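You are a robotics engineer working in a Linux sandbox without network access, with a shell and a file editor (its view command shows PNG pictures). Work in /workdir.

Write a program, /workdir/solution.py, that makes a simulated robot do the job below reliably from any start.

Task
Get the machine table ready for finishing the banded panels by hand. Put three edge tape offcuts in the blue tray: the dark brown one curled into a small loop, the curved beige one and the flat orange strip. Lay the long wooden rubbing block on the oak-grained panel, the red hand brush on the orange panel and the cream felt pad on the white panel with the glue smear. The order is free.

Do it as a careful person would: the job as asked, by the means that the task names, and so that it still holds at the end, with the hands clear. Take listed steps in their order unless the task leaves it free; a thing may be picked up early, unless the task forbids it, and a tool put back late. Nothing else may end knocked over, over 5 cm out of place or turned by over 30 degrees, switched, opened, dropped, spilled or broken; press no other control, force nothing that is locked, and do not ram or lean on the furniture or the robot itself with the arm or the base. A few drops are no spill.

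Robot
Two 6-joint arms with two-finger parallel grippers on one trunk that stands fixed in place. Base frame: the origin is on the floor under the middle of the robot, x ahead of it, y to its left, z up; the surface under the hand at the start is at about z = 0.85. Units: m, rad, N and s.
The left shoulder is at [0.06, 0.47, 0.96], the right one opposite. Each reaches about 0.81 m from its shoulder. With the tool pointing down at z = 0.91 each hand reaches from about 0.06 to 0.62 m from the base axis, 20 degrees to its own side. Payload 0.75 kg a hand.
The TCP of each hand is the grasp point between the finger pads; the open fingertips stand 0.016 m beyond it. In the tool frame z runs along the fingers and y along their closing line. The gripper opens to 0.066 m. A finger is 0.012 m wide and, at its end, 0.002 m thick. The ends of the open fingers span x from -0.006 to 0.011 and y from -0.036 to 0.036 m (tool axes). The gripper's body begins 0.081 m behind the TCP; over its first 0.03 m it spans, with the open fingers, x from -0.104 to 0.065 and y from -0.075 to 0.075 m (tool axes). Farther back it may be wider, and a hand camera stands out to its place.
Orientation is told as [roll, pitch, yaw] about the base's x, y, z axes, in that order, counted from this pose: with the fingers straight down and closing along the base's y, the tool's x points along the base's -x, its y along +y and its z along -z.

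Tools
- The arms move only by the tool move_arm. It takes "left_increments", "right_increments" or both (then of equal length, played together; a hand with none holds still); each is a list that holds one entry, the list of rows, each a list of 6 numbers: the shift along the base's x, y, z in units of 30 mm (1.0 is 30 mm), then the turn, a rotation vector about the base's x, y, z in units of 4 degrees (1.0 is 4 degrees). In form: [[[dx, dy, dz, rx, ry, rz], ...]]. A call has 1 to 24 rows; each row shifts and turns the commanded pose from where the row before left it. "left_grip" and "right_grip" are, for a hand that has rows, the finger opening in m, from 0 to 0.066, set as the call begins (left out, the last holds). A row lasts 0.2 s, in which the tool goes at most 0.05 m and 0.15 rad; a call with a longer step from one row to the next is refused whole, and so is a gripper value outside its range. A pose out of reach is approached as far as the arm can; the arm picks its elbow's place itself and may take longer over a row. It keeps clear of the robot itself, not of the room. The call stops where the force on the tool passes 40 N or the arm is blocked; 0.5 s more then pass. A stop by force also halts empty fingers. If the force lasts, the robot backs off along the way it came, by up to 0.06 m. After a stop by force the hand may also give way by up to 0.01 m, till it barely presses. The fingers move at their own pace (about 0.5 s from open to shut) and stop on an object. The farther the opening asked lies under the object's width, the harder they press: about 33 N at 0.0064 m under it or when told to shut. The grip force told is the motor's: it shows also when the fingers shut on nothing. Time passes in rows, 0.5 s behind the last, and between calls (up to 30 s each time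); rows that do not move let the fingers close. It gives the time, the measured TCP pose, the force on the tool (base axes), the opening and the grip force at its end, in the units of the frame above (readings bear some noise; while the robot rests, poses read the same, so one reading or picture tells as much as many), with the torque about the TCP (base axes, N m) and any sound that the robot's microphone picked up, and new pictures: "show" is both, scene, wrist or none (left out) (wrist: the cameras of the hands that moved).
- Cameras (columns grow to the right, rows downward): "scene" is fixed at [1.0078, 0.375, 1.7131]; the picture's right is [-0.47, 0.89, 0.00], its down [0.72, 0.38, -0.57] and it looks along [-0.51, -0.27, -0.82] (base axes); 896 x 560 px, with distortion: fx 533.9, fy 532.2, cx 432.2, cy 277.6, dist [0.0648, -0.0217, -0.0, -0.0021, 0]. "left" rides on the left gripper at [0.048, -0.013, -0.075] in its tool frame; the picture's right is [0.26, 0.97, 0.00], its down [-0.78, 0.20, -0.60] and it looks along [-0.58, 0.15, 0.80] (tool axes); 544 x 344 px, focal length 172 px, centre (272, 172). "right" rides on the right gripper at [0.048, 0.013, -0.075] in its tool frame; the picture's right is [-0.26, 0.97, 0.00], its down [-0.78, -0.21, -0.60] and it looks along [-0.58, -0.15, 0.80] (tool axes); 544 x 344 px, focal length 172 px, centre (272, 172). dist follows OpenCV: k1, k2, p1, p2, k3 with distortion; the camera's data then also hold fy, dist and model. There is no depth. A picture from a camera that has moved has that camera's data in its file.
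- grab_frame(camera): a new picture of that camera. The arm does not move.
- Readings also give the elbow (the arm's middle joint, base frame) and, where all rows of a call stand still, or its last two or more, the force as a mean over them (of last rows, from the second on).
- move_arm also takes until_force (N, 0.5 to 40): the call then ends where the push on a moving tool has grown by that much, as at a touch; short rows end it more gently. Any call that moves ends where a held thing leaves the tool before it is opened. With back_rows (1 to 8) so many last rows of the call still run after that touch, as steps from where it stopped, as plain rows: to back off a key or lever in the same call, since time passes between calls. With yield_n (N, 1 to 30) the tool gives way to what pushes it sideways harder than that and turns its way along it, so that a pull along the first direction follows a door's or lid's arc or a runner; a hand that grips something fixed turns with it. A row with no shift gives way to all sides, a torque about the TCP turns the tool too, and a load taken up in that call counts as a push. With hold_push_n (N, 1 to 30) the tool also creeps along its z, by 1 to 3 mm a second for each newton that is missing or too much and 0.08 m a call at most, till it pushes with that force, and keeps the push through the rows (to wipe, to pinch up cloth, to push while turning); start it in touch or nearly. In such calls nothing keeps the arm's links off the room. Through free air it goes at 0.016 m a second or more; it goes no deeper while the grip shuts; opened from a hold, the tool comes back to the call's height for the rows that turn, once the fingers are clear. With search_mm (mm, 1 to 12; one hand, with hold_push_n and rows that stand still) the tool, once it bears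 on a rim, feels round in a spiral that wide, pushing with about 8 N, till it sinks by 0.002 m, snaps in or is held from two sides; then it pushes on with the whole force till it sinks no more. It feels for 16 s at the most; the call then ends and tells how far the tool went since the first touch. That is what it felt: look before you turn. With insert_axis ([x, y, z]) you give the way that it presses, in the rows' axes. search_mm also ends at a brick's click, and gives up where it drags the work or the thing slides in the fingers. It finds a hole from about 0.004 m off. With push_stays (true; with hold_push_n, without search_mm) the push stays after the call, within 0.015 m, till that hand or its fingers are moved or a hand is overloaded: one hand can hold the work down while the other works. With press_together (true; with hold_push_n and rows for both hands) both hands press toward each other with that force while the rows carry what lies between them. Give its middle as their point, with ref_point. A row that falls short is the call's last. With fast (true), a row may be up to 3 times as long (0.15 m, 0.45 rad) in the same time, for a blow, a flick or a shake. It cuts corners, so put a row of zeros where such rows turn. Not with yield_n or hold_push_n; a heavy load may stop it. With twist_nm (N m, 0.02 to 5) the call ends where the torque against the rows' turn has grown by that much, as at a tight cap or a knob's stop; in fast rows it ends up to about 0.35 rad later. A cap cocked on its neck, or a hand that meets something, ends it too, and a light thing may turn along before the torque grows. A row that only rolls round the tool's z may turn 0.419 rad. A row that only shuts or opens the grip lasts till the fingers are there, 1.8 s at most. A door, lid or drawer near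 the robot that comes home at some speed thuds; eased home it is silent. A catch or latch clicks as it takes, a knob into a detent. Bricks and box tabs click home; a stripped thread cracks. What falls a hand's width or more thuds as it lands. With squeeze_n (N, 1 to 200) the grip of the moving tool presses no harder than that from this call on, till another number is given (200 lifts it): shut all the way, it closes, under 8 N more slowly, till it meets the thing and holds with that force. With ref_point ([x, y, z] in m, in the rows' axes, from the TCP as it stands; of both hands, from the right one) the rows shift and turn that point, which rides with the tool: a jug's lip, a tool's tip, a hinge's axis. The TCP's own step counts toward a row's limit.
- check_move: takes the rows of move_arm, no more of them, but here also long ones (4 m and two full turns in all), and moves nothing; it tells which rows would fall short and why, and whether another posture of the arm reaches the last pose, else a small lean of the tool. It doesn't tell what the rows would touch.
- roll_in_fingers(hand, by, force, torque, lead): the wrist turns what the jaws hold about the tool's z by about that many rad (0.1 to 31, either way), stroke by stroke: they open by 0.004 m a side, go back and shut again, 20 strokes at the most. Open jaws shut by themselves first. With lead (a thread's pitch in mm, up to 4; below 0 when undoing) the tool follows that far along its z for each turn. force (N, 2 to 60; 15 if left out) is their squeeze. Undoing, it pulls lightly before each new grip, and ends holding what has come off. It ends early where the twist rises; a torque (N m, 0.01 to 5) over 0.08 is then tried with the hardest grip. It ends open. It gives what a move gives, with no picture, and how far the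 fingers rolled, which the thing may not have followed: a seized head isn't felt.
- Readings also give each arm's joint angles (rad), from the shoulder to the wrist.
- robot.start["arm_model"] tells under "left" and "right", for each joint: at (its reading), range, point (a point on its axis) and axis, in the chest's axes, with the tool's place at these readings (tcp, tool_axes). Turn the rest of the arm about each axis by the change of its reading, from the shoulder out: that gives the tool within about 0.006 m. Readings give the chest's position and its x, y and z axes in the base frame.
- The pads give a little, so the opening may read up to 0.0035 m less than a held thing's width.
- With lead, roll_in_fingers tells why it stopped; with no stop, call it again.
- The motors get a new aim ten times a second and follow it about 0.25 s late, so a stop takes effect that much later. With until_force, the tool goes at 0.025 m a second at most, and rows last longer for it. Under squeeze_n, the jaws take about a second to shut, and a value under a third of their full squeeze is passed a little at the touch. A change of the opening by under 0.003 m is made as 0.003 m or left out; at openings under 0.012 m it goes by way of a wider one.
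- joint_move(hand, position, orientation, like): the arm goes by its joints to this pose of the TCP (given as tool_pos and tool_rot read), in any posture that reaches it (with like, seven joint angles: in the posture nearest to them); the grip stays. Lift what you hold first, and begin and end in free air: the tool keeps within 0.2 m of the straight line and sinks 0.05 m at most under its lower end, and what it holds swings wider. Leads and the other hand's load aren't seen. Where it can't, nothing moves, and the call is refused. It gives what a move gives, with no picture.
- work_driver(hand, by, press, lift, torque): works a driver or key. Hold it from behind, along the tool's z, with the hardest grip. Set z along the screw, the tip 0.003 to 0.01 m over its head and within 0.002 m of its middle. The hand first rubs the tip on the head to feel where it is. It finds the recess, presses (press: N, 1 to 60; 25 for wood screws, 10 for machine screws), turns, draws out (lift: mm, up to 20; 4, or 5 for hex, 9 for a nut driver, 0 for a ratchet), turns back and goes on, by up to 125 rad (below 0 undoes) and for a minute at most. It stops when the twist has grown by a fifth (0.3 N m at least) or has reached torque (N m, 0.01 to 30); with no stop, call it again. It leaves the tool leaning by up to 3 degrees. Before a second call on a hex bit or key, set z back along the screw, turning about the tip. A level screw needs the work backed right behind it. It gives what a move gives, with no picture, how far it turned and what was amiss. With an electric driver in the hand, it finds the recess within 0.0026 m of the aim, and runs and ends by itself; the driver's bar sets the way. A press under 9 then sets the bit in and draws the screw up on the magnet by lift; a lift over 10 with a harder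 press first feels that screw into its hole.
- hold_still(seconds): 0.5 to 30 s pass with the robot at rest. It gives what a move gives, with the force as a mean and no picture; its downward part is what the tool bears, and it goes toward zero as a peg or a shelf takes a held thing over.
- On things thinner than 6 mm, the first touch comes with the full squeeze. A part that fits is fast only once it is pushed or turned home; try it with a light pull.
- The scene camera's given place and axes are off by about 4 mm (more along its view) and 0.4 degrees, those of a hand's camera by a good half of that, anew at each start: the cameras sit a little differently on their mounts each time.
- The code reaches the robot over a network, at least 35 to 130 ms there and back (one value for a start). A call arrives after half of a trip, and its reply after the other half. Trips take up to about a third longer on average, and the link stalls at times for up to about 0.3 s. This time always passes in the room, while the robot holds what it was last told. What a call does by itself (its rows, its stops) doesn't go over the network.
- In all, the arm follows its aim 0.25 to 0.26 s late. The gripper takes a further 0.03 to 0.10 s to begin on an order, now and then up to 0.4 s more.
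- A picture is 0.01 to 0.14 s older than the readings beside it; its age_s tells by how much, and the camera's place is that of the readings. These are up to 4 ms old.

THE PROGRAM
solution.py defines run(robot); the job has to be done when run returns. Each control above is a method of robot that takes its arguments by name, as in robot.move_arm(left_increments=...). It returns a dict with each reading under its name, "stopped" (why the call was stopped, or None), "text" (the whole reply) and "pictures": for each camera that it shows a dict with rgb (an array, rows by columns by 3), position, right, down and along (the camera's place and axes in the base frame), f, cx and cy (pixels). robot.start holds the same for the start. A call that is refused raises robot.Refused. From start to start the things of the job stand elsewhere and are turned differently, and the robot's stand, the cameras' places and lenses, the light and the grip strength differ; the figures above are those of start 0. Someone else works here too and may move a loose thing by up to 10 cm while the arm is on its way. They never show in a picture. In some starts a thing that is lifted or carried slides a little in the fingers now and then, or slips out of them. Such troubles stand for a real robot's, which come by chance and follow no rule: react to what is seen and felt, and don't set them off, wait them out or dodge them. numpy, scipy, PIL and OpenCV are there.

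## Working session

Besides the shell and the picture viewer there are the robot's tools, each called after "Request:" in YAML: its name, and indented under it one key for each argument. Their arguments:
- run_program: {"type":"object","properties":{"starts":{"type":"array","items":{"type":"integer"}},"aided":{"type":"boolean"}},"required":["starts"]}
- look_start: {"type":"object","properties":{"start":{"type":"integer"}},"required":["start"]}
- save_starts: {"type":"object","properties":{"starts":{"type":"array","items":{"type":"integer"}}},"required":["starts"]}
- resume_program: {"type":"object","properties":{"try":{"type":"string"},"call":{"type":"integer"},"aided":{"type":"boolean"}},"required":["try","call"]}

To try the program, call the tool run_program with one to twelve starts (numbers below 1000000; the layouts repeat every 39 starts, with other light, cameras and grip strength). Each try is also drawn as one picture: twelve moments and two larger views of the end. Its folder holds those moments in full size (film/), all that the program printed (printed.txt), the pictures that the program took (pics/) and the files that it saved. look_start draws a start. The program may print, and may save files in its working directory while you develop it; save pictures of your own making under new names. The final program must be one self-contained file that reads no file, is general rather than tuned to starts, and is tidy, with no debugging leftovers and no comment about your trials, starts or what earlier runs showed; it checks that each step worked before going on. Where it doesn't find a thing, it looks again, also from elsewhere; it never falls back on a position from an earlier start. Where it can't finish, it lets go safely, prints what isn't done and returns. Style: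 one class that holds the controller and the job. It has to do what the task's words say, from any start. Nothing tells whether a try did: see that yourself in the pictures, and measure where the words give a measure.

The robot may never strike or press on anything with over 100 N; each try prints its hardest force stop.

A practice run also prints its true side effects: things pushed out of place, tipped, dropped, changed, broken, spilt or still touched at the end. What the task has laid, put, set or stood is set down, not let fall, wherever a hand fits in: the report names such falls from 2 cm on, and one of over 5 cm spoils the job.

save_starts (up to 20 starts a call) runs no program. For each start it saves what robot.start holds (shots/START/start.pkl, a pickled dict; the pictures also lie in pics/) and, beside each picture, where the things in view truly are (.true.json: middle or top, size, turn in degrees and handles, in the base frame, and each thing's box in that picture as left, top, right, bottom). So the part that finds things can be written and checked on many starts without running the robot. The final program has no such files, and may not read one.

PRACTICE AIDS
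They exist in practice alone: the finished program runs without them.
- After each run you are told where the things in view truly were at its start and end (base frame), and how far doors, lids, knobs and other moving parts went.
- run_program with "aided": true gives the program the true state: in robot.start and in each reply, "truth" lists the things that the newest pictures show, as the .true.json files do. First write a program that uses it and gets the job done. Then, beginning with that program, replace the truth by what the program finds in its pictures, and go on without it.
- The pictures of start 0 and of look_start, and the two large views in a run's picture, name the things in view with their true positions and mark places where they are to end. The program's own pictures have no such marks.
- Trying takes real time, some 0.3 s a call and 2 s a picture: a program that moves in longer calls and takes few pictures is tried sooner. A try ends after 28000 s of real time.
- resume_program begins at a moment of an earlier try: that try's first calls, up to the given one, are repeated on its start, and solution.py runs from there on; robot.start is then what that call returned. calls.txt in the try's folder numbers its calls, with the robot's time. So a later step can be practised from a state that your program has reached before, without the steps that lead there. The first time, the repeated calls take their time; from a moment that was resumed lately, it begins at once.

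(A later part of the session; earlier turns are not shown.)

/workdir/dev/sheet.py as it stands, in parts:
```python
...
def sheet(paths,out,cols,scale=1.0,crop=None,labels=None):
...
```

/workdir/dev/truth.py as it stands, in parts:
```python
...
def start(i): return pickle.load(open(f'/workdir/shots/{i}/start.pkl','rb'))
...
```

View /workdir/view/a.png

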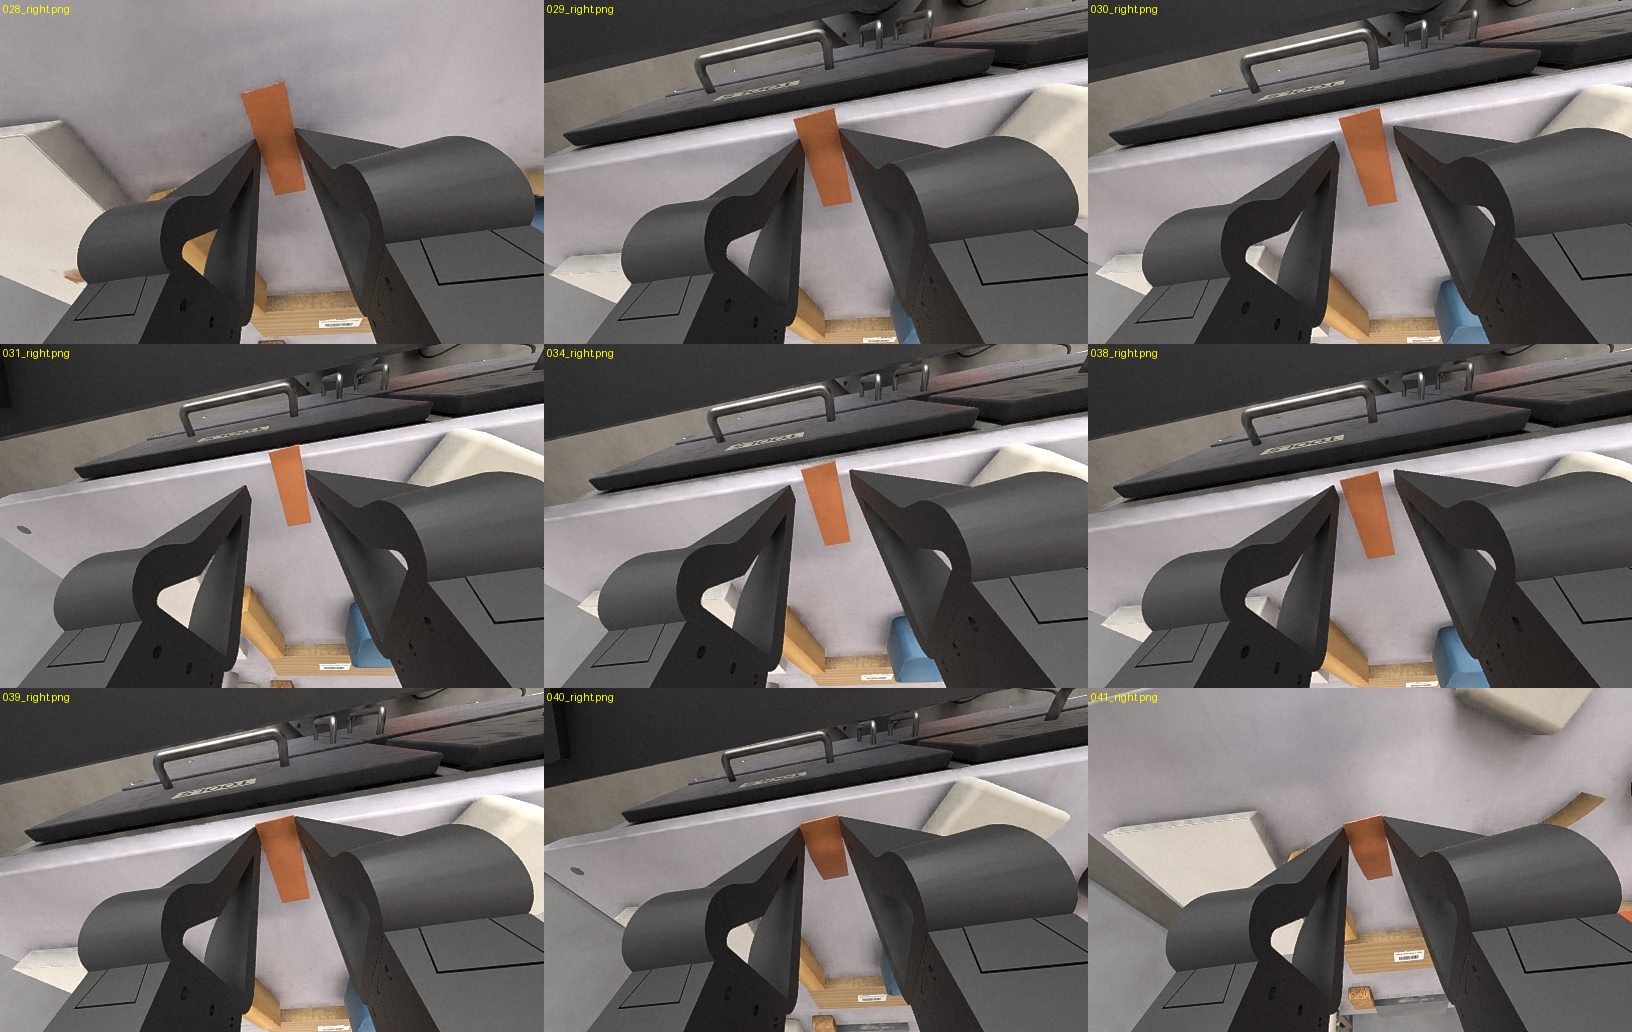

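```bash
cd /workdir; ls; ls dev runs; wc -l dev/*.py; cat dev/vis.py
```

```text
dev
pics
runs
shots
solution.py
start0
view
dev:
__pycache__
base.py
clus.py
colstat.py
exp.py
find.py
fitshape.py
kin.py
shapes.py
sheet.py
t1.py
t10.py
t11.py
t2.py
t3.py
t4.py
t5.py
t6.py
t7.py
t8.py
t9.py
truth.py
vis.py

runs:
003_start0
004_start4
005_start0
006_start19
007_start19
008_start19
009_start19
009_start23
010_start23
011_start14
011_start36
011_start5
   33 dev/base.py
   32 dev/clus.py
   25 dev/colstat.py
   36 dev/exp.py
   45 dev/find.py
   58 dev/fitshape.py
   21 dev/kin.py
   37 dev/shapes.py
   14 dev/sheet.py
   17 dev/t1.py
   10 dev/t10.py
   14 dev/t11.py
   23 dev/t2.py
   33 dev/t3.py
   33 dev/t4.py
   26 dev/t5.py
   40 dev/t6.py
   39 dev/t7.py
   13 dev/t8.py
   16 dev/t9.py
   20 dev/truth.py
  322 dev/vis.py
  907 total
from types import SimpleNamespace

import cv2
import numpy as np
from scipy.spatial import ConvexHull
from scipy.spatial.transform import Rotation

TABLE = 0.85
UP = np.array([0.0, 0.0, 1.0])
DEG = np.pi / 180


# ---------------------------------------------------------------- poses (4 x 4)

def pose(rotation=np.eye(3), position=(0, 0, 0)):
    out = np.eye(4)
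    out[:3, :3], out[:3, 3] = rotation, position
    return out


def turn(vector):
    return Rotation.from_rotvec(vector).as_matrix()


def flat(x, y, yaw, z=TABLE):
    return pose(turn(yaw * UP), (x, y, z))


def apply(frame, points):
    return points @ frame[:3, :3].T + frame[:3, 3]


def nudged(frame, step):
    """The frame shifted by step[:3] and turned about its own origin by step[3:]."""
    return pose(turn(step[3:]) @ frame[:3, :3], frame[:3, 3] + step[:3])


def between(start, end):
    """The step that nudges start into end."""
    spin = Rotation.from_matrix(end[:3, :3] @ start[:3, :3].T).as_rotvec()
    return np.r_[end[:3, 3] - start[:3, 3], spin]


def yaw_of(frame):
    return np.arctan2(frame[1, 0], frame[0, 0])


def unit(vectors):
    return vectors / (np.linalg.norm(vectors, axis=-1, keepdims=True) + 1e-12)


# ---------------------------------------------------------------- shapes, as convex parts

def rounded(length, width, radius, steps=3):
    """The outline of a rectangle with round corners."""
    points = []
    for k, (sx, sy) in enumerate(((1, 1), (-1, 1), (-1, -1), (1, -1))):
        angles = (k + np.linspace(0, 1, steps)) * np.pi / 2
        middle = np.array([sx * (length / 2 - radius), sy * (width / 2 - radius)])
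        points.extend(middle + radius * np.c_[np.cos(angles), np.sin(angles)])
    return np.array(points)


def at_height(outline, z):
    return np.c_[outline, np.full(len(outline), z)]


def slab(length, width, height, bevel=0.0002):
    """A box with bevelled edges, standing on the origin."""
    full, face = rounded(length, width, bevel, 2), rounded(length - 2 * bevel, width - 2 * bevel, 0, 1)
    return np.vstack([at_height(face, 0), at_height(full, bevel),
                      at_height(full, height - bevel), at_height(face, height)])


def wall(line, height, thickness):
    """A thin upright wall along a line, one part for each of its stretches."""
    side = unit(np.gradient(line, axis=0)) @ np.array([[0, 1], [-1, 0]]) * thickness / 2
    parts = []
    for k in range(len(line) - 1):
        foot = np.vstack([line[k:k + 2] + side[k:k + 2], line[k:k + 2] - side[k:k + 2]])
        parts.append(np.vstack([at_height(foot, 0), at_height(foot, height)]))
    return parts


def bar(*sections):
    """A bar along x through eight-sided sections (x, half width, bottom, top, bevel)."""
    points = []
    for x, half, bottom, top, bevel in sections:
        points.extend((x, y, z + (bottom + top) / 2) for y, z in rounded(2 * half, top - bottom, bevel, 2))
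    return np.array(points)


def shape(parts, colour, period, plain=()):
    """Parts that show the colour, and plain ones that only hide things or stand in the way."""
    solids = list(parts) + list(plain)
    faces = [np.unique(ConvexHull(part).equations.round(6), axis=0) for part in solids]
    most = max(len(face) for face in faces)
    planes = np.array([np.resize(face, (most, 4)) for face in faces])
    return SimpleNamespace(parts=list(parts), solids=solids, planes=planes, colour=colour, period=period,
                           points=np.vstack(solids))


def pierced(thing, eye, points, reach, margin=0.0):
    """Which sight lines from the eye pass through the thing, up to reach times the way to the points."""
    inverse = np.linalg.inv(thing.pose)
    start, rays = apply(inverse, eye), (points - eye) @ inverse[:3, :3].T
    planes = thing.shape.planes
    room = margin - planes[..., :3] @ start - planes[..., 3]
    rate = np.einsum('pfk,nk->npf', planes[..., :3], rays)
    crossing = room / np.where(abs(rate) < 1e-12, 1e-12, rate)
    enter = np.where(rate <= -1e-12, crossing, 0).max(axis=2)
    leave = np.where(rate > -1e-12, crossing, reach).min(axis=2)
    return (np.maximum(enter, 0) < np.minimum(leave, reach)).any(axis=1)


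# ---------------------------------------------------------------- pictures

def ramp(values, low, high):
    return np.clip((values - low) / (high - low), 0, 1)


def project(view, points, frame=None):
    frame = view.pose if frame is None else frame
    local = (points - frame[:3, 3]) @ frame[:3, :3]
    depth = local[..., 2:]
    return np.where(depth > 0.01, local[..., :2] / np.maximum(depth, 0.01) * view.focal + view.centre, -1e4)


def sample(image, pixels, outside=0.0):
    """The image's values at pixels, an array of any shape that ends in 2."""
    listed = pixels.reshape(-1, 2).astype(np.float32)
    padded = np.resize(listed, (len(listed) // 1024 + 1, 1024, 2))
    values = cv2.remap(image, padded, None, cv2.INTER_LINEAR, borderValue=outside)
    return values.reshape(-1, *image.shape[2:])[:len(listed)].reshape(pixels.shape[:-1] + image.shape[2:])


def make_view(picture):
    """A pinhole view with one map for each colour, judged against the colour of the table."""
    rgb = np.asarray(picture['rgb'], np.float32)
    focal = np.array([picture['f'], picture.get('fy', picture['f'])])
    centre = np.array([picture['cx'], picture['cy']]) - 0.5
    clear = np.ones(rgb.shape[:2], np.float32)
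    if picture.get('dist') is not None:
        lens = np.array([[focal[0], 0, centre[0]], [0, focal[1], centre[1]], [0, 0, 1]])
        rgb, clear = (cv2.undistort(image, lens, np.asarray(picture['dist'], float)) for image in (rgb, clear))
    axes = Rotation.from_matrix(np.array([picture[k] for k in ('right', 'down', 'along')]).T).as_matrix()
    view = SimpleNamespace(rgb=rgb, focal=focal, centre=centre, pose=pose(axes, picture['position']),
                           clear=cv2.erode(clear, np.ones((3, 3)), borderValue=0), blurred={})
    logs = np.log(cv2.GaussianBlur(rgb, (0, 0), 0.7) + 6)
    tint = np.dstack([logs[..., 0] - logs[..., 1], logs[..., 1] - logs[..., 2], logs.mean(axis=2)])
    grid = np.mgrid[0.24:0.9:0.005, -0.4:0.6:0.005].reshape(2, -1).T
    tints = sample(tint, project(view, at_height(grid, TABLE)))
    tints = tints[(abs(tints[:, :2]).max(axis=1) < 0.2) & (tints[:, 2] > 4.3)]
    view.table = table_tint(tints)
    view.tint = tint - view.table
    view.colours = colour_maps(view.tint)
    return view


def table_tint(tints):
    """The table is the bluest of the wide, pale surfaces."""
    if len(tints) < 50:
        return np.array([0.03, -0.04, 5.1], np.float32)
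    bluest = np.percentile(tints[:, 1], 25)
    return np.median(tints[abs(tints[:, 1] - bluest) < 0.025], axis=0)


def colour_maps(tint):
    red, yellow, light = tint[..., 0], tint[..., 1], tint[..., 2]
    hue, strength = np.arctan2(yellow, red) / DEG, np.hypot(red, yellow)

    def hued(low, high, weakest):
        return ramp(hue, low - 5, low + 5) * ramp(hue, high + 5, high - 5) * ramp(strength, 0.6 * weakest, 1.4 * weakest)

    pale = ramp(strength, 0.24, 0.17) * ramp(light, -1.1, -0.8) * ramp(yellow - abs(red), 0.0, 0.03)
    return {
        'red': hued(-15, 18, 0.3),
        'orange': hued(24, 53, 0.22) * ramp(light, -1.4, -1.0),
        'wood': hued(53, 76, 0.16),
        'beige': hued(48, 78, 0.1),
        'brown': hued(15, 62, 0.05) * ramp(strength, 0.42, 0.32) * ramp(light, -0.5, -0.9),
        'blue': ramp(-red - 0.5 * yellow, 0.07, 0.17),
        'cream': pale * ramp(yellow, 0.035, 0.075),
        'black': ramp(light, -0.45, -0.75) * ramp(strength, 0.2, 0.12),
        'white': pale * ramp(yellow, 0.015, 0.045) * ramp(light, -0.5, -0.2),
    }


def colour_map(view, colour, blur=0.0):
    if (colour, blur) not in view.blurred:
        image = view.colours[colour].astype(np.float32)
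        view.blurred[colour, blur] = cv2.GaussianBlur(image, (0, 0), blur) if blur else image
    return view.blurred[colour, blur]


# ---------------------------------------------------------------- matching shapes to pictures

def contour(view, thing, spacing=0.005):
    """Points on the thing's outline as the camera sees it, each with a point just outside and one inside."""
    eye = view.pose[:3, 3]
    forward = unit(thing.pose[:3, 3] - eye + UP * (thing.pose[2, 3] - eye[2]) * 10)
    across = unit(np.cross(forward, [1.0, 0.0, 0.0]))
    axes = np.array([across, np.cross(forward, across), forward]).T
    points, outward, middles, lengths = [], [], [], []
    for part in thing.shape.parts:
        corners = apply(thing.pose, part)
        local = (corners - eye) @ axes
        order = cv2.convexHull((local[:, :2] / np.maximum(local[:, 2:], 0.005)).astype(np.float32),
                               returnPoints=False)[:, 0]
        starts, ends = corners[order], corners[np.roll(order, -1)]
        length = np.linalg.norm(ends - starts, axis=1)
        counts = np.round(length / spacing + 0.2).astype(int)
        edge = np.repeat(np.arange(len(order)), counts)
        share = (np.arange(len(edge)) - np.repeat(np.cumsum(counts) - counts, counts) + 0.5) / counts[edge]
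        normal = unit(np.cross(starts - eye, ends - eye))
        normal *= -np.sign(normal @ (corners.mean(axis=0) - eye))[:, None]
        points.append(starts[edge] + share[:, None] * (ends - starts)[edge])
        outward.append(normal[edge])
        middles.append((normal @ (eye - corners.mean(axis=0)))[edge])
    points, outward, depth = np.vstack(points), np.vstack(outward), np.concatenate(middles)
    free = ~pierced(thing, eye, points + 0.0012 * outward, 10.0)
    return SimpleNamespace(points=points[free], outward=outward[free], depth=depth[free])


def in_sight(view, points, blockers):
    shown = sample(view.clear, project(view, points)) > 0.99
    for blocker in blockers:
        if shown.any():
            shown[shown] = ~pierced(blocker, view.pose[:3, 3], points[shown], 0.97, 0.002)
    return shown


def visible_contour(view, thing, blockers, spacing=0.005):
    rim = contour(view, thing, spacing)
    shown = in_sight(view, rim.points, [other for other in blockers if other is not thing])
    return SimpleNamespace(points=rim.points[shown], outward=rim.outward[shown], depth=rim.depth[shown],
                           share=shown.mean() if len(shown) else 0.0)


def flanks(view, rim, gap):
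    """Points about gap pixels inside and outside the contour."""
    reach = gap * np.linalg.norm(rim.points - view.pose[:3, 3], axis=1) / view.focal[0]
    return (rim.points - np.minimum(reach, rim.depth)[:, None] * rim.outward,
            rim.points + reach[:, None] * rim.outward)


def find_edges(view, thing, rim, span):
    """For each contour point: its pixel, its normal, how far along that the colour ends, and how clearly."""
    pixels = project(view, rim.points)
    along = unit(project(view, rim.points + 1e-4 * np.cross(rim.outward, unit(rim.points - view.pose[:3, 3]))) - pixels)
    normals = along[:, ::-1] * [1, -1]
    normals *= np.sign(np.sum(normals * (project(view, rim.points + 1e-4 * rim.outward) - pixels), axis=1))[:, None]
    steps = np.arange(-span - 3, span + 3.1, 0.5)
    line = pixels[:, None] + steps[:, None] * normals[:, None]
    like = sample(colour_map(view, thing.shape.colour), line)
    clear = sample(view.clear, line) > 0.99
    middle = np.arange(6, len(steps) - 6)
    inner = np.max([like[:, middle - k] for k in (2, 3, 4)], axis=0)
    contrast = (inner - (like[:, middle + 2] + like[:, middle + 4]) / 2) * clear[:, middle - 5] * clear[:, middle + 5]
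    rgb = sample(view.rgb, line)
    slope = np.linalg.norm(rgb[:, middle + 1] - rgb[:, middle - 1], axis=2)
    merit = np.maximum(contrast, 0) * np.sqrt(slope + 2) * np.exp(-0.5 * (steps[middle] / span) ** 2)
    rows, best = np.arange(len(pixels))[:, None], merit.argmax(axis=1)[:, None]
    near = np.clip(best + np.arange(-3, 4), 0, len(middle) - 1)
    weight = np.maximum(slope[rows, near] - 0.6 * slope[rows, near].max(axis=1, keepdims=True), 1e-6)
    shift = (weight * steps[middle][near]).sum(axis=1) / weight.sum(axis=1)
    return pixels, normals, shift, contrast[rows, best][:, 0]


def refine(view, things, blockers, camera_spread, spans=(10, 6, 4, 3)):
    """Move the camera and the things, each within its spread, until their contours lie on the colour edges."""
    bodies = [view] + list(things)
    first = [body.pose for body in bodies]
    spread = np.concatenate([camera_spread] + [thing.spread for thing in things]) + 1e-7
    for span in spans:
        rows, shifts, weights, owners = [np.zeros((0, len(spread)))], [[]], [[]], [[]]
        for k, thing in enumerate(things, 1):
            rim = visible_contour(view, thing, blockers)
            thing.share, thing.match = rim.share, 0.0
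            if len(rim.points) < 4:
                continue
            pixels, normals, shift, contrast = find_edges(view, thing, rim, span)
            thing.match = np.mean((contrast > 0.3) & (abs(shift) < 1.8))
            pull = np.stack([np.sum((project(view, rim.points + 1e-5 * axis) - pixels) * normals, axis=1)
                             for axis in np.eye(3)], axis=1) / 1e-5
            row = np.zeros((len(pull), len(spread)))
            row[:, :6] = -np.c_[pull, np.cross(rim.points - view.pose[:3, 3], pull)]
            row[:, 6 * k:6 * k + 6] = np.c_[pull, np.cross(rim.points - thing.pose[:3, 3], pull)]
            pixel_steps = 0.005 * view.focal[0] / np.linalg.norm(rim.points - view.pose[:3, 3], axis=1)
            rows.append(row)
            shifts.append(shift)
            weights.append(ramp(contrast, 0.2, 0.6) * np.minimum(pixel_steps / 8, 1))
        rows, shifts, weights = np.vstack(rows), np.concatenate(shifts), np.concatenate(weights)
        drift = np.concatenate([between(start, body.pose) for start, body in zip(first, bodies)])
        step = np.zeros(len(spread))
        for tolerance in (span, span / 2, span / 3, span / 4):
            robust = weights / (1 + ((shifts - rows @ step) / tolerance) ** 2) ** 2
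            normal = (rows * spread).T @ (robust[:, None] * rows * spread) + np.eye(len(spread))
            step = spread * np.linalg.solve(normal, (rows * spread).T @ (robust * shifts) - drift / spread)
        for k, body in enumerate(bodies):
            body.pose = nudged(body.pose, step[6 * k:6 * k + 6])
    view.residual = (shifts - rows @ step, weights)
    return spread * np.sqrt(np.diag(np.linalg.inv(normal)))


def aim_camera(view, things, blockers, limit, step, gap):
    """Turn the camera to where the things' contours fit its picture best."""
    angles = np.arange(-limit, limit + step / 2, step)
    spins = np.array([(a, b, 0) for a in angles for b in angles])
    turns = Rotation.from_rotvec(spins).as_matrix()
    score = np.zeros(len(spins))
    for thing in things:
        rim = visible_contour(view, thing, blockers, 0.008)
        if len(rim.points) < 4:
            continue
        weight = 1 / np.linalg.norm(rim.points - view.pose[:3, 3], axis=1)
        values = []
        for points in flanks(view, rim, gap):
            local = np.einsum('nk,skj->snj', (points - view.pose[:3, 3]) @ view.pose[:3, :3], turns)
            values.append(sample(colour_map(view, thing.shape.colour, gap / 2), project(view, local, np.eye(4)), np.nan))
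        score += np.nan_to_num(values[0] - values[1]) @ weight
    view.pose = view.pose @ pose(turns[score.argmax()])
```

```bash
cd /workdir; cat dev/kin.py dev/shapes.py dev/find.py dev/truth.py
```

```text
from vis import *
SHOULDER={'left':np.array([.06,.47,.96]),'right':np.array([.06,-.47,.96])}
UPPER,FORE,WRIST=.3059,.2999,.1997
def joints_for(shoulder, frames):
    """waist, shoulder lean, elbow bend, forearm roll, wrist bend, wrist roll; and the wrist's distance."""
    along, closing = frames[..., :3, 2], frames[..., :3, 1]
    x, y, z = np.moveaxis(frames[..., :3, 3] - WRIST * along - shoulder, -1, 0)
    waist, radius = np.arctan2(y, x), np.hypot(x, y)
    span = np.hypot(radius, z)
    lean = np.arctan2(radius, z) - np.arccos(np.clip((UPPER**2 + span**2 - FORE**2) / (2 * UPPER * span), -1, 1))
    bend = np.arccos(np.clip((span**2 - UPPER**2 - FORE**2) / (2 * UPPER * FORE), -1, 1))
    forearm = np.stack([np.sin(lean + bend) * np.cos(waist), np.sin(lean + bend) * np.sin(waist), np.cos(lean + bend)], -1)
    elbow_axis = np.stack([-np.sin(waist), np.cos(waist), 0 * waist], -1)
    wrist_axis = unit(np.cross(forearm, along))
    def angle(a, b, about): return np.arctan2(np.sum(np.cross(a, b) * about, -1), np.sum(a * b, -1))
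    return np.stack([waist, lean, bend, angle(elbow_axis, wrist_axis, forearm), angle(forearm, along, wrist_axis), angle(wrist_axis, closing, along)], -1), span
def frame_for(shoulder, joints):
    frame = pose(position=shoulder)
    for angle, axis, length in zip(joints, (2, 1, 1, 2, 1, 2), (0, UPPER, FORE, 0, WRIST, 0)):
        frame = frame @ pose(turn(angle * np.eye(3)[axis])) @ pose(position=length * UP)
    return frame
from vis import *
def ellipse(a,b,n=20):
    t=np.linspace(0,2*np.pi,n+1); return np.c_[a*np.cos(t),b*np.sin(t)]
def arcline(r,half,y0,n=10):
    t=np.linspace(-half,half,n+1); return np.c_[r*np.sin(t), y0+r*(np.cos(t)-1)]
tr=rounded(0.167,0.117,0.009)
SH=dict(
 block=shape([slab(.17,.0315,.032,.001)],'wood',np.pi),
 pad=shape([slab(.0845,.0545,.025,.003)],'cream',np.pi),
 oak=shape([slab(.26,.14,.018)],'wood',np.pi),
 white=shape([slab(.28,.16,.018)],'white',np.pi),
 orange=shape([slab(.3,.17,.018)],'orange',np.pi),
 strip=shape([slab(.07,.022,.001)],'orange',np.pi),
 tray=shape(wall(np.vstack([tr,tr[:1]]),.045,.002)+[np.vstack([at_height(tr,0),at_height(tr,.004)])],'blue',np.pi),
 loop=shape(wall(ellipse(.0445,.0247),.018,.001),'brown',np.pi),
 arc=shape(wall(arcline(.075,.833,0)@np.array([[np.cos(.215),np.sin(.215)],[-np.sin(.215),np.cos(.215)]])+[-.0047,.017],.022,.001),'beige',2*np.pi),
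 brush=shape([bar((-.0195,.0167,.045,.0595,.003),(.107,.0167,.045,.0595,.003),(.1405,.013,.046,.059,.003)),bar((-.138,.0087,.0574,.075,.004),(0,.0107,.047,.068,.005))],'red',2*np.pi,[bar((-.012,.016,0,.045,.001),(.135,.016,0,.045,.001))]),
)
def from_truth(T,spread=(0.0005,0.0005,0,0,0,0.005)):
    return {n:SimpleNamespace(name=n,shape=SH[n],pose=flat(*T[n]['centre'][:2],np.radians(T[n]['yaw']),T[n]['foot_top_z'][0]),spread=np.array(spread)) for n in SH if n in T}
def draw(view,things,blockers=(),scale=2,extra=()):
    im=cv2.resize(np.clip(view.rgb,0,255).astype(np.uint8),None,fx=scale,fy=scale,interpolation=cv2.INTER_CUBIC)
    for t in things:
        rim=visible_contour(view,t,blockers,0.003)
        for u in project(view,rim.points): cv2.circle(im,tuple(np.round((u+.5)*scale*8-4).astype(int)),5,(0,255,0),-1,cv2.LINE_AA,3)
    for P in extra:
        for u in project(view,np.atleast_2d(P)): cv2.circle(im,tuple(np.round((u+.5)*scale*8-4).astype(int)),10,(255,0,255),-1,cv2.LINE_AA,3)
    from PIL import Image
    return Image.fromarray(im)
def finger(s):
    tip=np.array([(-.0016,0,.016),(.0082,0,.016),(.0082,.0018,.016),(-.0016,.0018,.016)]); base=np.array([(-.02,.0045,-.04),(.02,0,-.04),(.02,.024,-.04),(-.016,.024,-.04)])
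    mid=tip*.65+base*.35
    kn=np.array([(x,y,zz) for x,zz in((-.019,-.04),(.023,-.038),(.032,-.048),(.032,-.072),(-.021,-.058),(-.012,-.072)) for y in(0,.03)])
    m=np.array([1,s,1]); o=np.array([0,.0003,0])
    return shape([(np.vstack([tip,mid])+o)*m],'black',1,[(np.vstack([mid,base])+o)*m,kn*m])
FINGER={s:finger(s) for s in(-1,1)}
def fingers(Tt,w): return [SimpleNamespace(shape=FINGER[s],pose=Tt@pose(position=(0,s*w/2,0)),spread=np.zeros(6)) for s in(-1,1)]
from shapes import *
arcl=arcline(.075,.833,.0122)
SH['arc']=shape(wall(arcl,.022,.001),'beige',2*np.pi)
for s in SH.values(): s.size=np.ptp(s.points,axis=0)
def truth_things(T,spread=(0.0005,0.0005,0,0,0,0.005)):
    th=from_truth(T,spread)
    if 'arc' in th: th['arc'].pose=th['arc'].pose@flat(-.0047,.017,.215,0)@flat(0,-.0122,0,0)
    return th

def candidates(view, form, base, blockers, count=4):
    """Poses on the plane at height base where the form's outline fits the colour edges best."""
    like = colour_map(view, form.colour, 0.8) * view.clear
    grid = np.mgrid[0.16:1.0:0.005, -0.7:0.75:0.005].transpose(1, 2, 0)
    middle = np.vstack(form.parts)[:, 2].mean()
    seen = sample(like, project(view, np.dstack([grid, np.full(grid.shape[:2], base + middle)])))
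    step = np.clip(form.size[1] / 8, 0.004, 0.012)
    reach = max(0.04, 0.3 * form.size[0])
    area = cv2.GaussianBlur(seen, (0, 0), reach / 0.01) 
    area *= 2 * np.pi * (reach / 2) ** 2 / (form.size[0] * (form.size[1] if len(form.parts) < 3 else form.size[2]))
    shifts = np.mgrid[-reach:reach:step, -reach:reach:step].reshape(2, -1).T
    shifts = at_height(shifts[np.hypot(*shifts.T) < reach], 0)
    yaws = np.linspace(0, form.period, int(form.period * form.size[0] / 3.5 / step), endpoint=False)
    found = []
    for _ in range(14):
        k = np.unravel_index(area.argmax(), area.shape)
        if area[k] < 0.06:
            break
        area[np.linalg.norm(grid - grid[k], axis=2) < 1.2 * reach] = 0
        best = []
        for yaw in yaws:
            rim = contour(view, SimpleNamespace(shape=form, pose=flat(*grid[k], yaw, base)), form.size[0] / 16)
            if len(rim.points) < 4: continue
            inside, outside = (sample(like, project(view, points + shifts[:, None])) for points in
                               (rim.points - np.minimum(step, rim.depth)[:, None] * rim.outward, rim.points + step * rim.outward))
            score = (inside * (1.15 - outside)).mean(axis=1)
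            best.append((score.max(), flat(*(grid[k] + shifts[score.argmax(), :2]), yaw, base)))
        found.extend(sorted(best, key=lambda b: -b[0])[:2])
    return sorted(found, key=lambda b: -b[0])[:count]

def search(view,name,things):
    form=SH[name]; out=[]
    for sc,p in candidates(view,form,TABLE,things):
        t=SimpleNamespace(name=name,shape=form,pose=p,spread=np.array([.02,.02,0,0,0,.3]))
        refine(view,[t],things,np.zeros(6),spans=(6,4,3,3)); t.coarse=sc; out.append(t)
    return sorted(out,key=lambda t:-t.match*(.5+.5*t.share))
import json,pickle,numpy as np
NAMES={'curled dark offcut':'loop','blue offcut tray':'tray','curled tape offcut':'arc','wooden rubbing block':'block','oak drawer panel':'oak','hand brush':'brush','orange shelf panel':'orange','hard felt pad':'pad','white door panel':'white'}
def norm(things):
    o={}
    for t in things:
        n=t['name']
        if n in NAMES: o[NAMES[n]]=t
        elif n=='tape offcut' and abs(t['size'][0]-0.07)<0.003: o['strip']=t
        elif n=='tape offcut': o.setdefault('others',[]).append(t)
        else: o[n]=t
    return o
def truth(i):
    o={}
    for c in ['left','right','scene']:
        o.update(norm(json.load(open(f'/workdir/shots/{i}/pics/000_{c}.true.json'))['things']))
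    return o
def start(i): return pickle.load(open(f'/workdir/shots/{i}/start.pkl','rb'))
def corners(t):
    a=np.radians(t['yaw']);u=np.array([np.cos(a),np.sin(a)]);v=np.array([-u[1],u[0]]);c=np.array(t['centre'][:2]);L,W=t['size'][:2]
    return np.array([c+u*L/2*i+v*W/2*j for i,j in[(1,1),(1,-1),(-1,-1),(-1,1)]])
```

```bash
cd /workdir; cat dev/base.py dev/exp.py solution.py; cat dev/t9.py dev/t11.py
```

```text
import numpy as np, pickle, os
from scipy.spatial.transform import Rotation as Rot
DOWN=np.diag([-1.,1.,-1.])
def rpy(r): return Rot.from_euler('xyz',r).as_matrix()@DOWN
def tool(yaw,tilt=0.,roll=0.):
    return Rot.from_euler('z',yaw).as_matrix()@Rot.from_euler('y',-tilt).as_matrix()@Rot.from_euler('x',roll).as_matrix()@DOWN
class Ctl:
    def __init__(s,robot):
        s.robot=robot; s.r=robot.start; s.n=0
        s.cmd={h:s.pose(h) for h in('left','right')}
    def pose(s,h): return np.array(s.r[h+'_tool_pos']),rpy(s.r[h+'_tool_rot'])
    def move(s,h,p=None,R=None,step=0.035,turn=0.14,grip=None,still=0,**kw):
        p0,R0=s.cmd[h]
        p=p0 if p is None else np.array(p,float); R=R0 if R is None else R
        w=Rot.from_matrix(R@R0.T).as_rotvec(); d=p-p0
        n=max(1,int(np.ceil(max(np.linalg.norm(d)/step,np.linalg.norm(w)/turn))))
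        rows=[list(np.r_[d/n/0.03,np.degrees(w)/n/4])]*n+[[0]*6]*still
        show=kw.pop('show',None)
        for i in range(0,len(rows),24):
            a=dict(kw); a[h+'_increments']=[[[float(x) for x in r] for r in rows[i:i+24]]]
            if grip is not None: a[h+'_grip']=grip
            if show and i+24>=len(rows): a['show']=show
            s.r=s.robot.move_arm(**a)
            if s.r['stopped']: break
        s.cmd[h]=(p,R)
        if s.r['stopped']:
            print('STOP',s.r['stopped']); s.cmd[h]=s.pose(h)
        if show: s.save(h)
        return s.r
    def save(s,h):
        pickle.dump(dict(s.r,hand=h,cmd=s.cmd[h]),open(f'shot{s.n:03d}.pkl','wb')); s.n+=1
    def pr(s,tag,h):
        r=s.r; print(tag,r['clock'],'cmd',np.round(s.cmd[h][0],4),r[h+'_tool_pos'],r[h+'_tool_rot'],r[h+'_contact_force'],r[h+'_width'],r[h+'_finger_force'],r['stopped'])
from base import *
from shapes import *
from truth import norm
np.set_printoptions(precision=4,suppress=True,linewidth=200)
def mask_fingers(v,fs):
    mask=np.zeros(v.clear.shape,np.uint8)
    for f in fs:
        for part in f.shape.solids:
            loc=apply(np.linalg.inv(v.pose)@f.pose,part); loc[:,2]=np.maximum(loc[:,2],.004); uv=loc[:,:2]/loc[:,2:]*v.focal+v.centre
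            cv2.fillConvexPoly(mask,cv2.convexHull(uv.astype(np.int32)),1)
    v.clear*=1-cv2.dilate(mask,np.ones((5,5)))
class Exp(Ctl):
    def __init__(s,robot):
        super().__init__(robot); s.mount={}; s.off={h:np.zeros(6) for h in('left','right')}; s.k=0
        s.T=norm(robot.start['truth']); s.th=from_truth(s.T,(.001,.001,0,0,0,.01))
        for h in('left','right'):
            if h not in s.r['pictures']: s.r=robot.grab_frame(camera=h)|{k:v for k,v in s.r.items() if k not in('pictures','truth')}
            v=make_view(s.r['pictures'][h]); Tt=s.read(h); fs=fingers(Tt,s.r[h+'_width'])
            refine(v,fs,[],np.array([.002]*3+[.001]*3),spans=(8,5,3,3)); s.mount[h]=np.linalg.inv(Tt)@v.pose
    def read(s,h): p,R=s.pose(h); return pose(R,p)
    def true(s,h): return nudged(s.read(h),s.off[h])
    def see(s,h,skip=(),tag=''):
        pic=s.r['pictures'].get(h)
        if pic is None: s.move(h,show='wrist'); pic=s.r['pictures'][h]
        if 'truth' in s.r: s.T.update(norm(s.r['truth'])); s.th=from_truth(s.T,(.001,.001,0,0,0,.01))
        v=make_view(pic); Tt=s.true(h); v.pose=Tt@s.mount[h]; mask_fingers(v,fingers(Tt,s.r[h+'_width']))
        use=[t for n,t in s.th.items() if n not in skip]; bl=list(s.th.values())
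        aim_camera(v,use,bl,6*DEG,1.5*DEG,5)
        sd=refine(v,use,bl,np.array([.008]*3+[.03]*3))
        Tt=v.pose@np.linalg.inv(s.mount[h]); s.off[h]=between(s.read(h),Tt)
        tips=apply(Tt,np.array([[.0033,-s.r[h+'_width']/2,.016],[.0033,s.r[h+'_width']/2,.016]]))
        print(tag,'off',(s.off[h][:3]*1000).round(1),(s.off[h][3:]/DEG).round(1),'tipz',((tips[:,2]-TABLE)*1000).round(1),'tips in strip',(apply(np.linalg.inv(s.th['strip'].pose),tips)[:,:2]*1000).round(1).ravel(),'F',s.r[h+'_contact_force'],'cmd-read',((s.cmd[h][0]-s.pose(h)[0])*1000).round(1),'w',s.r[h+'_width'],s.r[h+'_finger_force'])
        draw(v,s.th.values(),bl,1).save(f'fit{s.k:02d}.png'); s.k+=1
        return Tt
    def toward(s,h,p,R,**kw):
        e=between(s.true(h),pose(R,p)); c=nudged(pose(s.cmd[h][1],s.cmd[h][0]),e); return s.move(h,c[:3,3],c[:3,:3],**kw)
import sys; sys.path.insert(0,'/workdir/dev')
from base import *
from kin import *
np.set_printoptions(precision=4,suppress=True,linewidth=200)
def run(robot):
    c=Ctl(robot); log=[]
    for h,sg in(('right',-1),('left',1)):
        S=SHOULDER[h]
        for (r,az,z,yaw,tilt) in [(.3,0,1.06,0,0),(.3,0,1.0,0,0),(.3,0,1.06,0,0),(.45,.3,1.06,.5,0),(.45,.3,.99,.5,0),(.45,.3,1.06,.5,0),(.62,.5,1.03,0,.5),(.62,.5,.98,0,.5),(.62,.5,1.03,0,.5),(.45,.3,1.06,1.3,.4),(.45,.2,1.06,1,.2),(.25,0,1.06,0,0)]:
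            a=-sg*az; c.move(h,S*[1,1,0]+[r*np.cos(a),r*np.sin(a),z],tool(a+yaw,tilt))
            p,R=c.pose(h); q,_=joints_for(S,pose(R,p)); qc,_=joints_for(S,pose(c.cmd[h][1],c.cmd[h][0]))
            print(h[0],r,z,'lag',((qc-q)*1000).round(0),'fkerr',(between(frame_for(S,q),pose(R,p))*1000).round(1).max(),'q',q.round(2),np.array(c.r[h+'_joint angles']).round(2),'F',c.r[h+'_contact_force'])
from find import *
from truth import *
import time,sys
for i in map(int,sys.argv[1:]) if len(sys.argv)>1 else range(39):
    s=start(i); T=truth_things(truth(i)); v=make_view(s['pictures']['scene']); got=[]; o=f'{i:2d}'; t0=time.time()
    for n in('tray','orange','oak','white','brush','block','pad','strip','loop','arc'):
        c=search(v,n,got)
        if not c: o+=f' {n}:NONE'; continue
        def err(t):
            if n not in T: return 999,0
            e=between(T[n].pose,t.pose); return np.hypot(*e[:2])*1000,abs((e[5]+SH[n].period/2)%SH[n].period-SH[n].period/2)/DEG
        e=err(c[0]); ok=lambda e:e[0]<22 and e[1]<12
        wrong=[t.match for t in c if not ok(err(t))]
        o+=f' {n[:3]}:{c[0].match:.2f}'+(f'/{max(wrong):.2f}' if wrong and max(wrong)>.45 else '')+('' if ok(e) else f'!!({e[0]:.0f},{e[1]:.0f})')+(f's{c[0].share:.1f}' if c[0].share<.75 else '')
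        if c[0].match>.5: got.append(c[0])
    print(o.replace('0.','.'),f'{time.time()-t0:.1f}s')
from find import *
from truth import *
from sheet import sheet
from PIL import Image
import sys
ims=[]
for i in map(int,sys.argv[1:]):
    s=start(i); v=make_view(s['pictures']['scene']); th=truth_things(truth(i))
    refine(v,[th[n] for n in('tray','oak','block','brush','orange') if n in th],list(th.values()),np.array([.006]*3+[.008]*3),spans=(10,6,4,3))
    g=np.mgrid[0.1:0.85:0.002,-0.65:0.65:0.002].transpose(1,2,0); P=np.dstack([g,np.full(g.shape[:2],TABLE)])
    im=np.clip(sample(v.rgb,project(v,P)),0,255).astype(np.uint8).copy()
    for x in(.2,.25): im[int((x-.1)/.002),::6]=(255,0,0)
    ims.append(Image.fromarray(im))
sheet(ims,'../view/a.png',3,1,labels=sys.argv[1:])
```

View /workdir/start0/pics/000_scene.png

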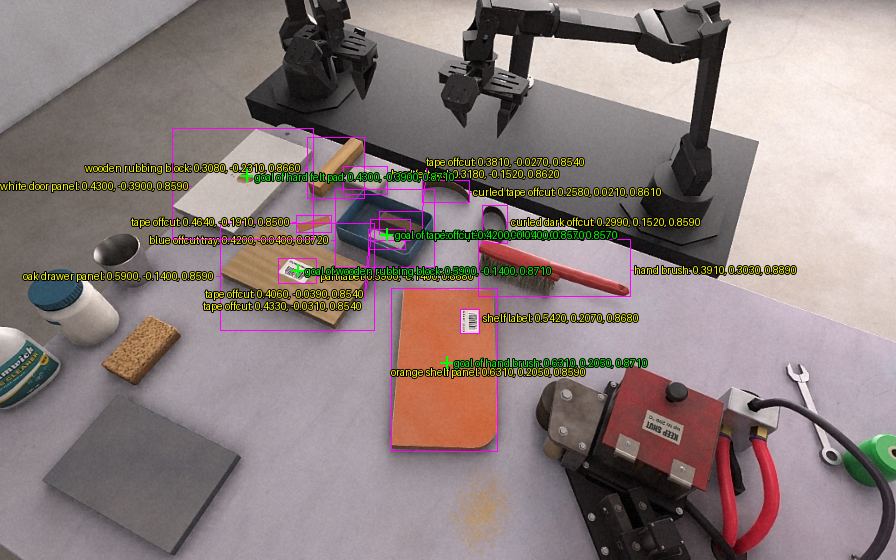

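```bash
cd /workdir/dev; cat sheet.py; cat ../shots/0/pics/000_scene.true.json | head -c 5000; python3 -c "
from truth import *
from sheet import sheet
from PIL import Image
ims=[Image.fromarray(start(i)['pictures']['scene']['rgb']) for i in (1,5,13,14,23,36)]
sheet(ims,'../view/a.png',2,1,labels=['1','5','13','14','23','36'])
print(start(0).keys())
"
```

```text
import sys
from PIL import Image, ImageDraw
def sheet(paths,out,cols,scale=1.0,crop=None,labels=None):
    ims=[Image.open(p).convert('RGB') if isinstance(p,str) else p for p in paths]
    if crop: ims=[i.crop(crop) for i in ims]
    ims=[i.resize((int(i.width*scale),int(i.height*scale)),Image.LANCZOS) for i in ims]
    w=max(i.width for i in ims);h=max(i.height for i in ims)
    rows=(len(ims)+cols-1)//cols
    S=Image.new('RGB',(w*cols,h*rows))
    d=ImageDraw.Draw(S)
    for k,i in enumerate(ims):
        S.paste(i,((k%cols)*w,(k//cols)*h))
        d.text(((k%cols)*w+3,(k//cols)*h+3),str(labels[k] if labels else k),fill=(255,255,0))
    S.save(out)
{"time_s": 0.0, "things": [{"name": "curled dark offcut", "centre": [0.299, 0.152, 0.859], "size": [0.098, 0.054, 0.018], "yaw": -147.0, "tilt": 0, "foot_top_z": [0.85, 0.868], "box": [482, 205, 507, 243]}, {"name": "blue offcut tray", "centre": [0.42, -0.04, 0.872], "size": [0.17, 0.12, 0.045], "yaw": 90.0, "tilt": 0, "foot_top_z": [0.85, 0.895], "box": [335, 189, 434, 267]}, {"name": "curled tape offcut", "centre": [0.258, 0.021, 0.861], "size": [0.11, 0.039, 0.022], "yaw": 83.0, "tilt": 0, "foot_top_z": [0.85, 0.872], "box": [422, 180, 469, 202]}, {"name": "wooden rubbing block", "centre": [0.308, -0.231, 0.866], "size": [0.17, 0.032, 0.032], "yaw": -2.0, "tilt": 0, "foot_top_z": [0.85, 0.882], "box": [307, 137, 364, 198]}, {"name": "oak drawer panel", "centre":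 [0.59, -0.14, 0.859], "size": [0.26, 0.14, 0.018], "yaw": 90.0, "tilt": 0, "foot_top_z": [0.85, 0.868], "box": [220, 223, 374, 330]}, {"name": "hand brush", "centre": [0.391, 0.303, 0.889], "size": [0.284, 0.036, 0.078], "yaw": -88.0, "tilt": 0, "foot_top_z": [0.85, 0.928], "handles": [[0.388, 0.387, 0.913]], "box": [478, 239, 630, 296]}, {"name": "orange shelf panel", "centre": [0.631, 0.205, 0.859], "size": [0.3, 0.17, 0.018], "yaw": -155.0, "tilt": 0, "foot_top_z": [0.85, 0.868], "box": [391, 288, 497, 451]}, {"name": "hard felt pad", "centre": [0.318, -0.152, 0.862], "size": [0.085, 0.055, 0.025], "yaw": -91.0, "tilt": 0, "foot_top_z": [0.85, 0.875], "box": [343, 166, 387, 194]}, {"name": "white door panel", "centre": [0.43, -0.39, 0.859], "size": [0.28, 0.16, 0.018], "yaw": 0.0, "tilt": 0, "foot_top_z": [0.85, 0.868], "box": [172, 128, 313, 239]}, {"name": "tape offcut", "centre": [0.464, -0.191, 0.85], "size": [0.07, 0.022, 0.001], "yaw": -40.0, "tilt": 0, "foot_top_z": [0.85, 0.851], "box": [296, 215, 331, 232]}, {"name": "tape offcut", "centre": [0.381, -0.027, 0.854], "size": [0.094, 0.022, 0.001], "yaw": 90.0, "tilt": 0, "foot_top_z": [0.854, 0.855], "box": [379, 211, 422, 234]}, {"name": "tape offcut", "centre": [0.406, -0.039, 0.854], "size": [0.086, 0.022, 0.001], "yaw": 90.0, "tilt": 0, "foot_top_z": [0.854, 0.855], "box": [370, 219, 410, 240]}, {"name": "tape offcut", "centre": [0.433, -0.031, 0.854], "size": [0.078, 0.022, 0.001], "yaw": 90.0, "tilt": 0, "foot_top_z": [0.854, 0.855], "box": [368, 229, 405, 249]}, {"name": "shelf label", "centre": [0.542, 0.207, 0.868], "size": [0.05, 0.034, 0.0], "yaw": -155.0, "tilt": 0, "foot_top_z": [0.868, 0.869], "box": [460, 309, 479, 333]}, {"name": "part label", "centre": [0.59, -0.14, 0.868], "size": [0.06, 0.04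, 0.0], "yaw": 90.0, "tilt": 0, "foot_top_z": [0.868, 0.869], "box": [278, 258, 316, 283]}, {"name": "tool drawer", "centre": [0.362, -0.197, 0.677], "handles": [[0.183, -0.198, 0.69]], "moves": "slides", "axis": [-1.0, 0.0, 0.0], "now": 0.0, "shut_open": [0.0, 0.34]}]}dict_keys(['stopped', 'text', 'clock', 'left_tool_pos', 'left_tool_rot', 'left_contact_force', 'left_moment', 'left_width', 'left_finger_force', 'left_joint angles', 'left_elbow', 'right_tool_pos', 'right_tool_rot', 'right_contact_force', 'right_moment', 'right_width', 'right_finger_force', 'right_joint angles', 'right_elbow', 'chest position', 'chest axes', 'pictures', 'arm_model'])
```

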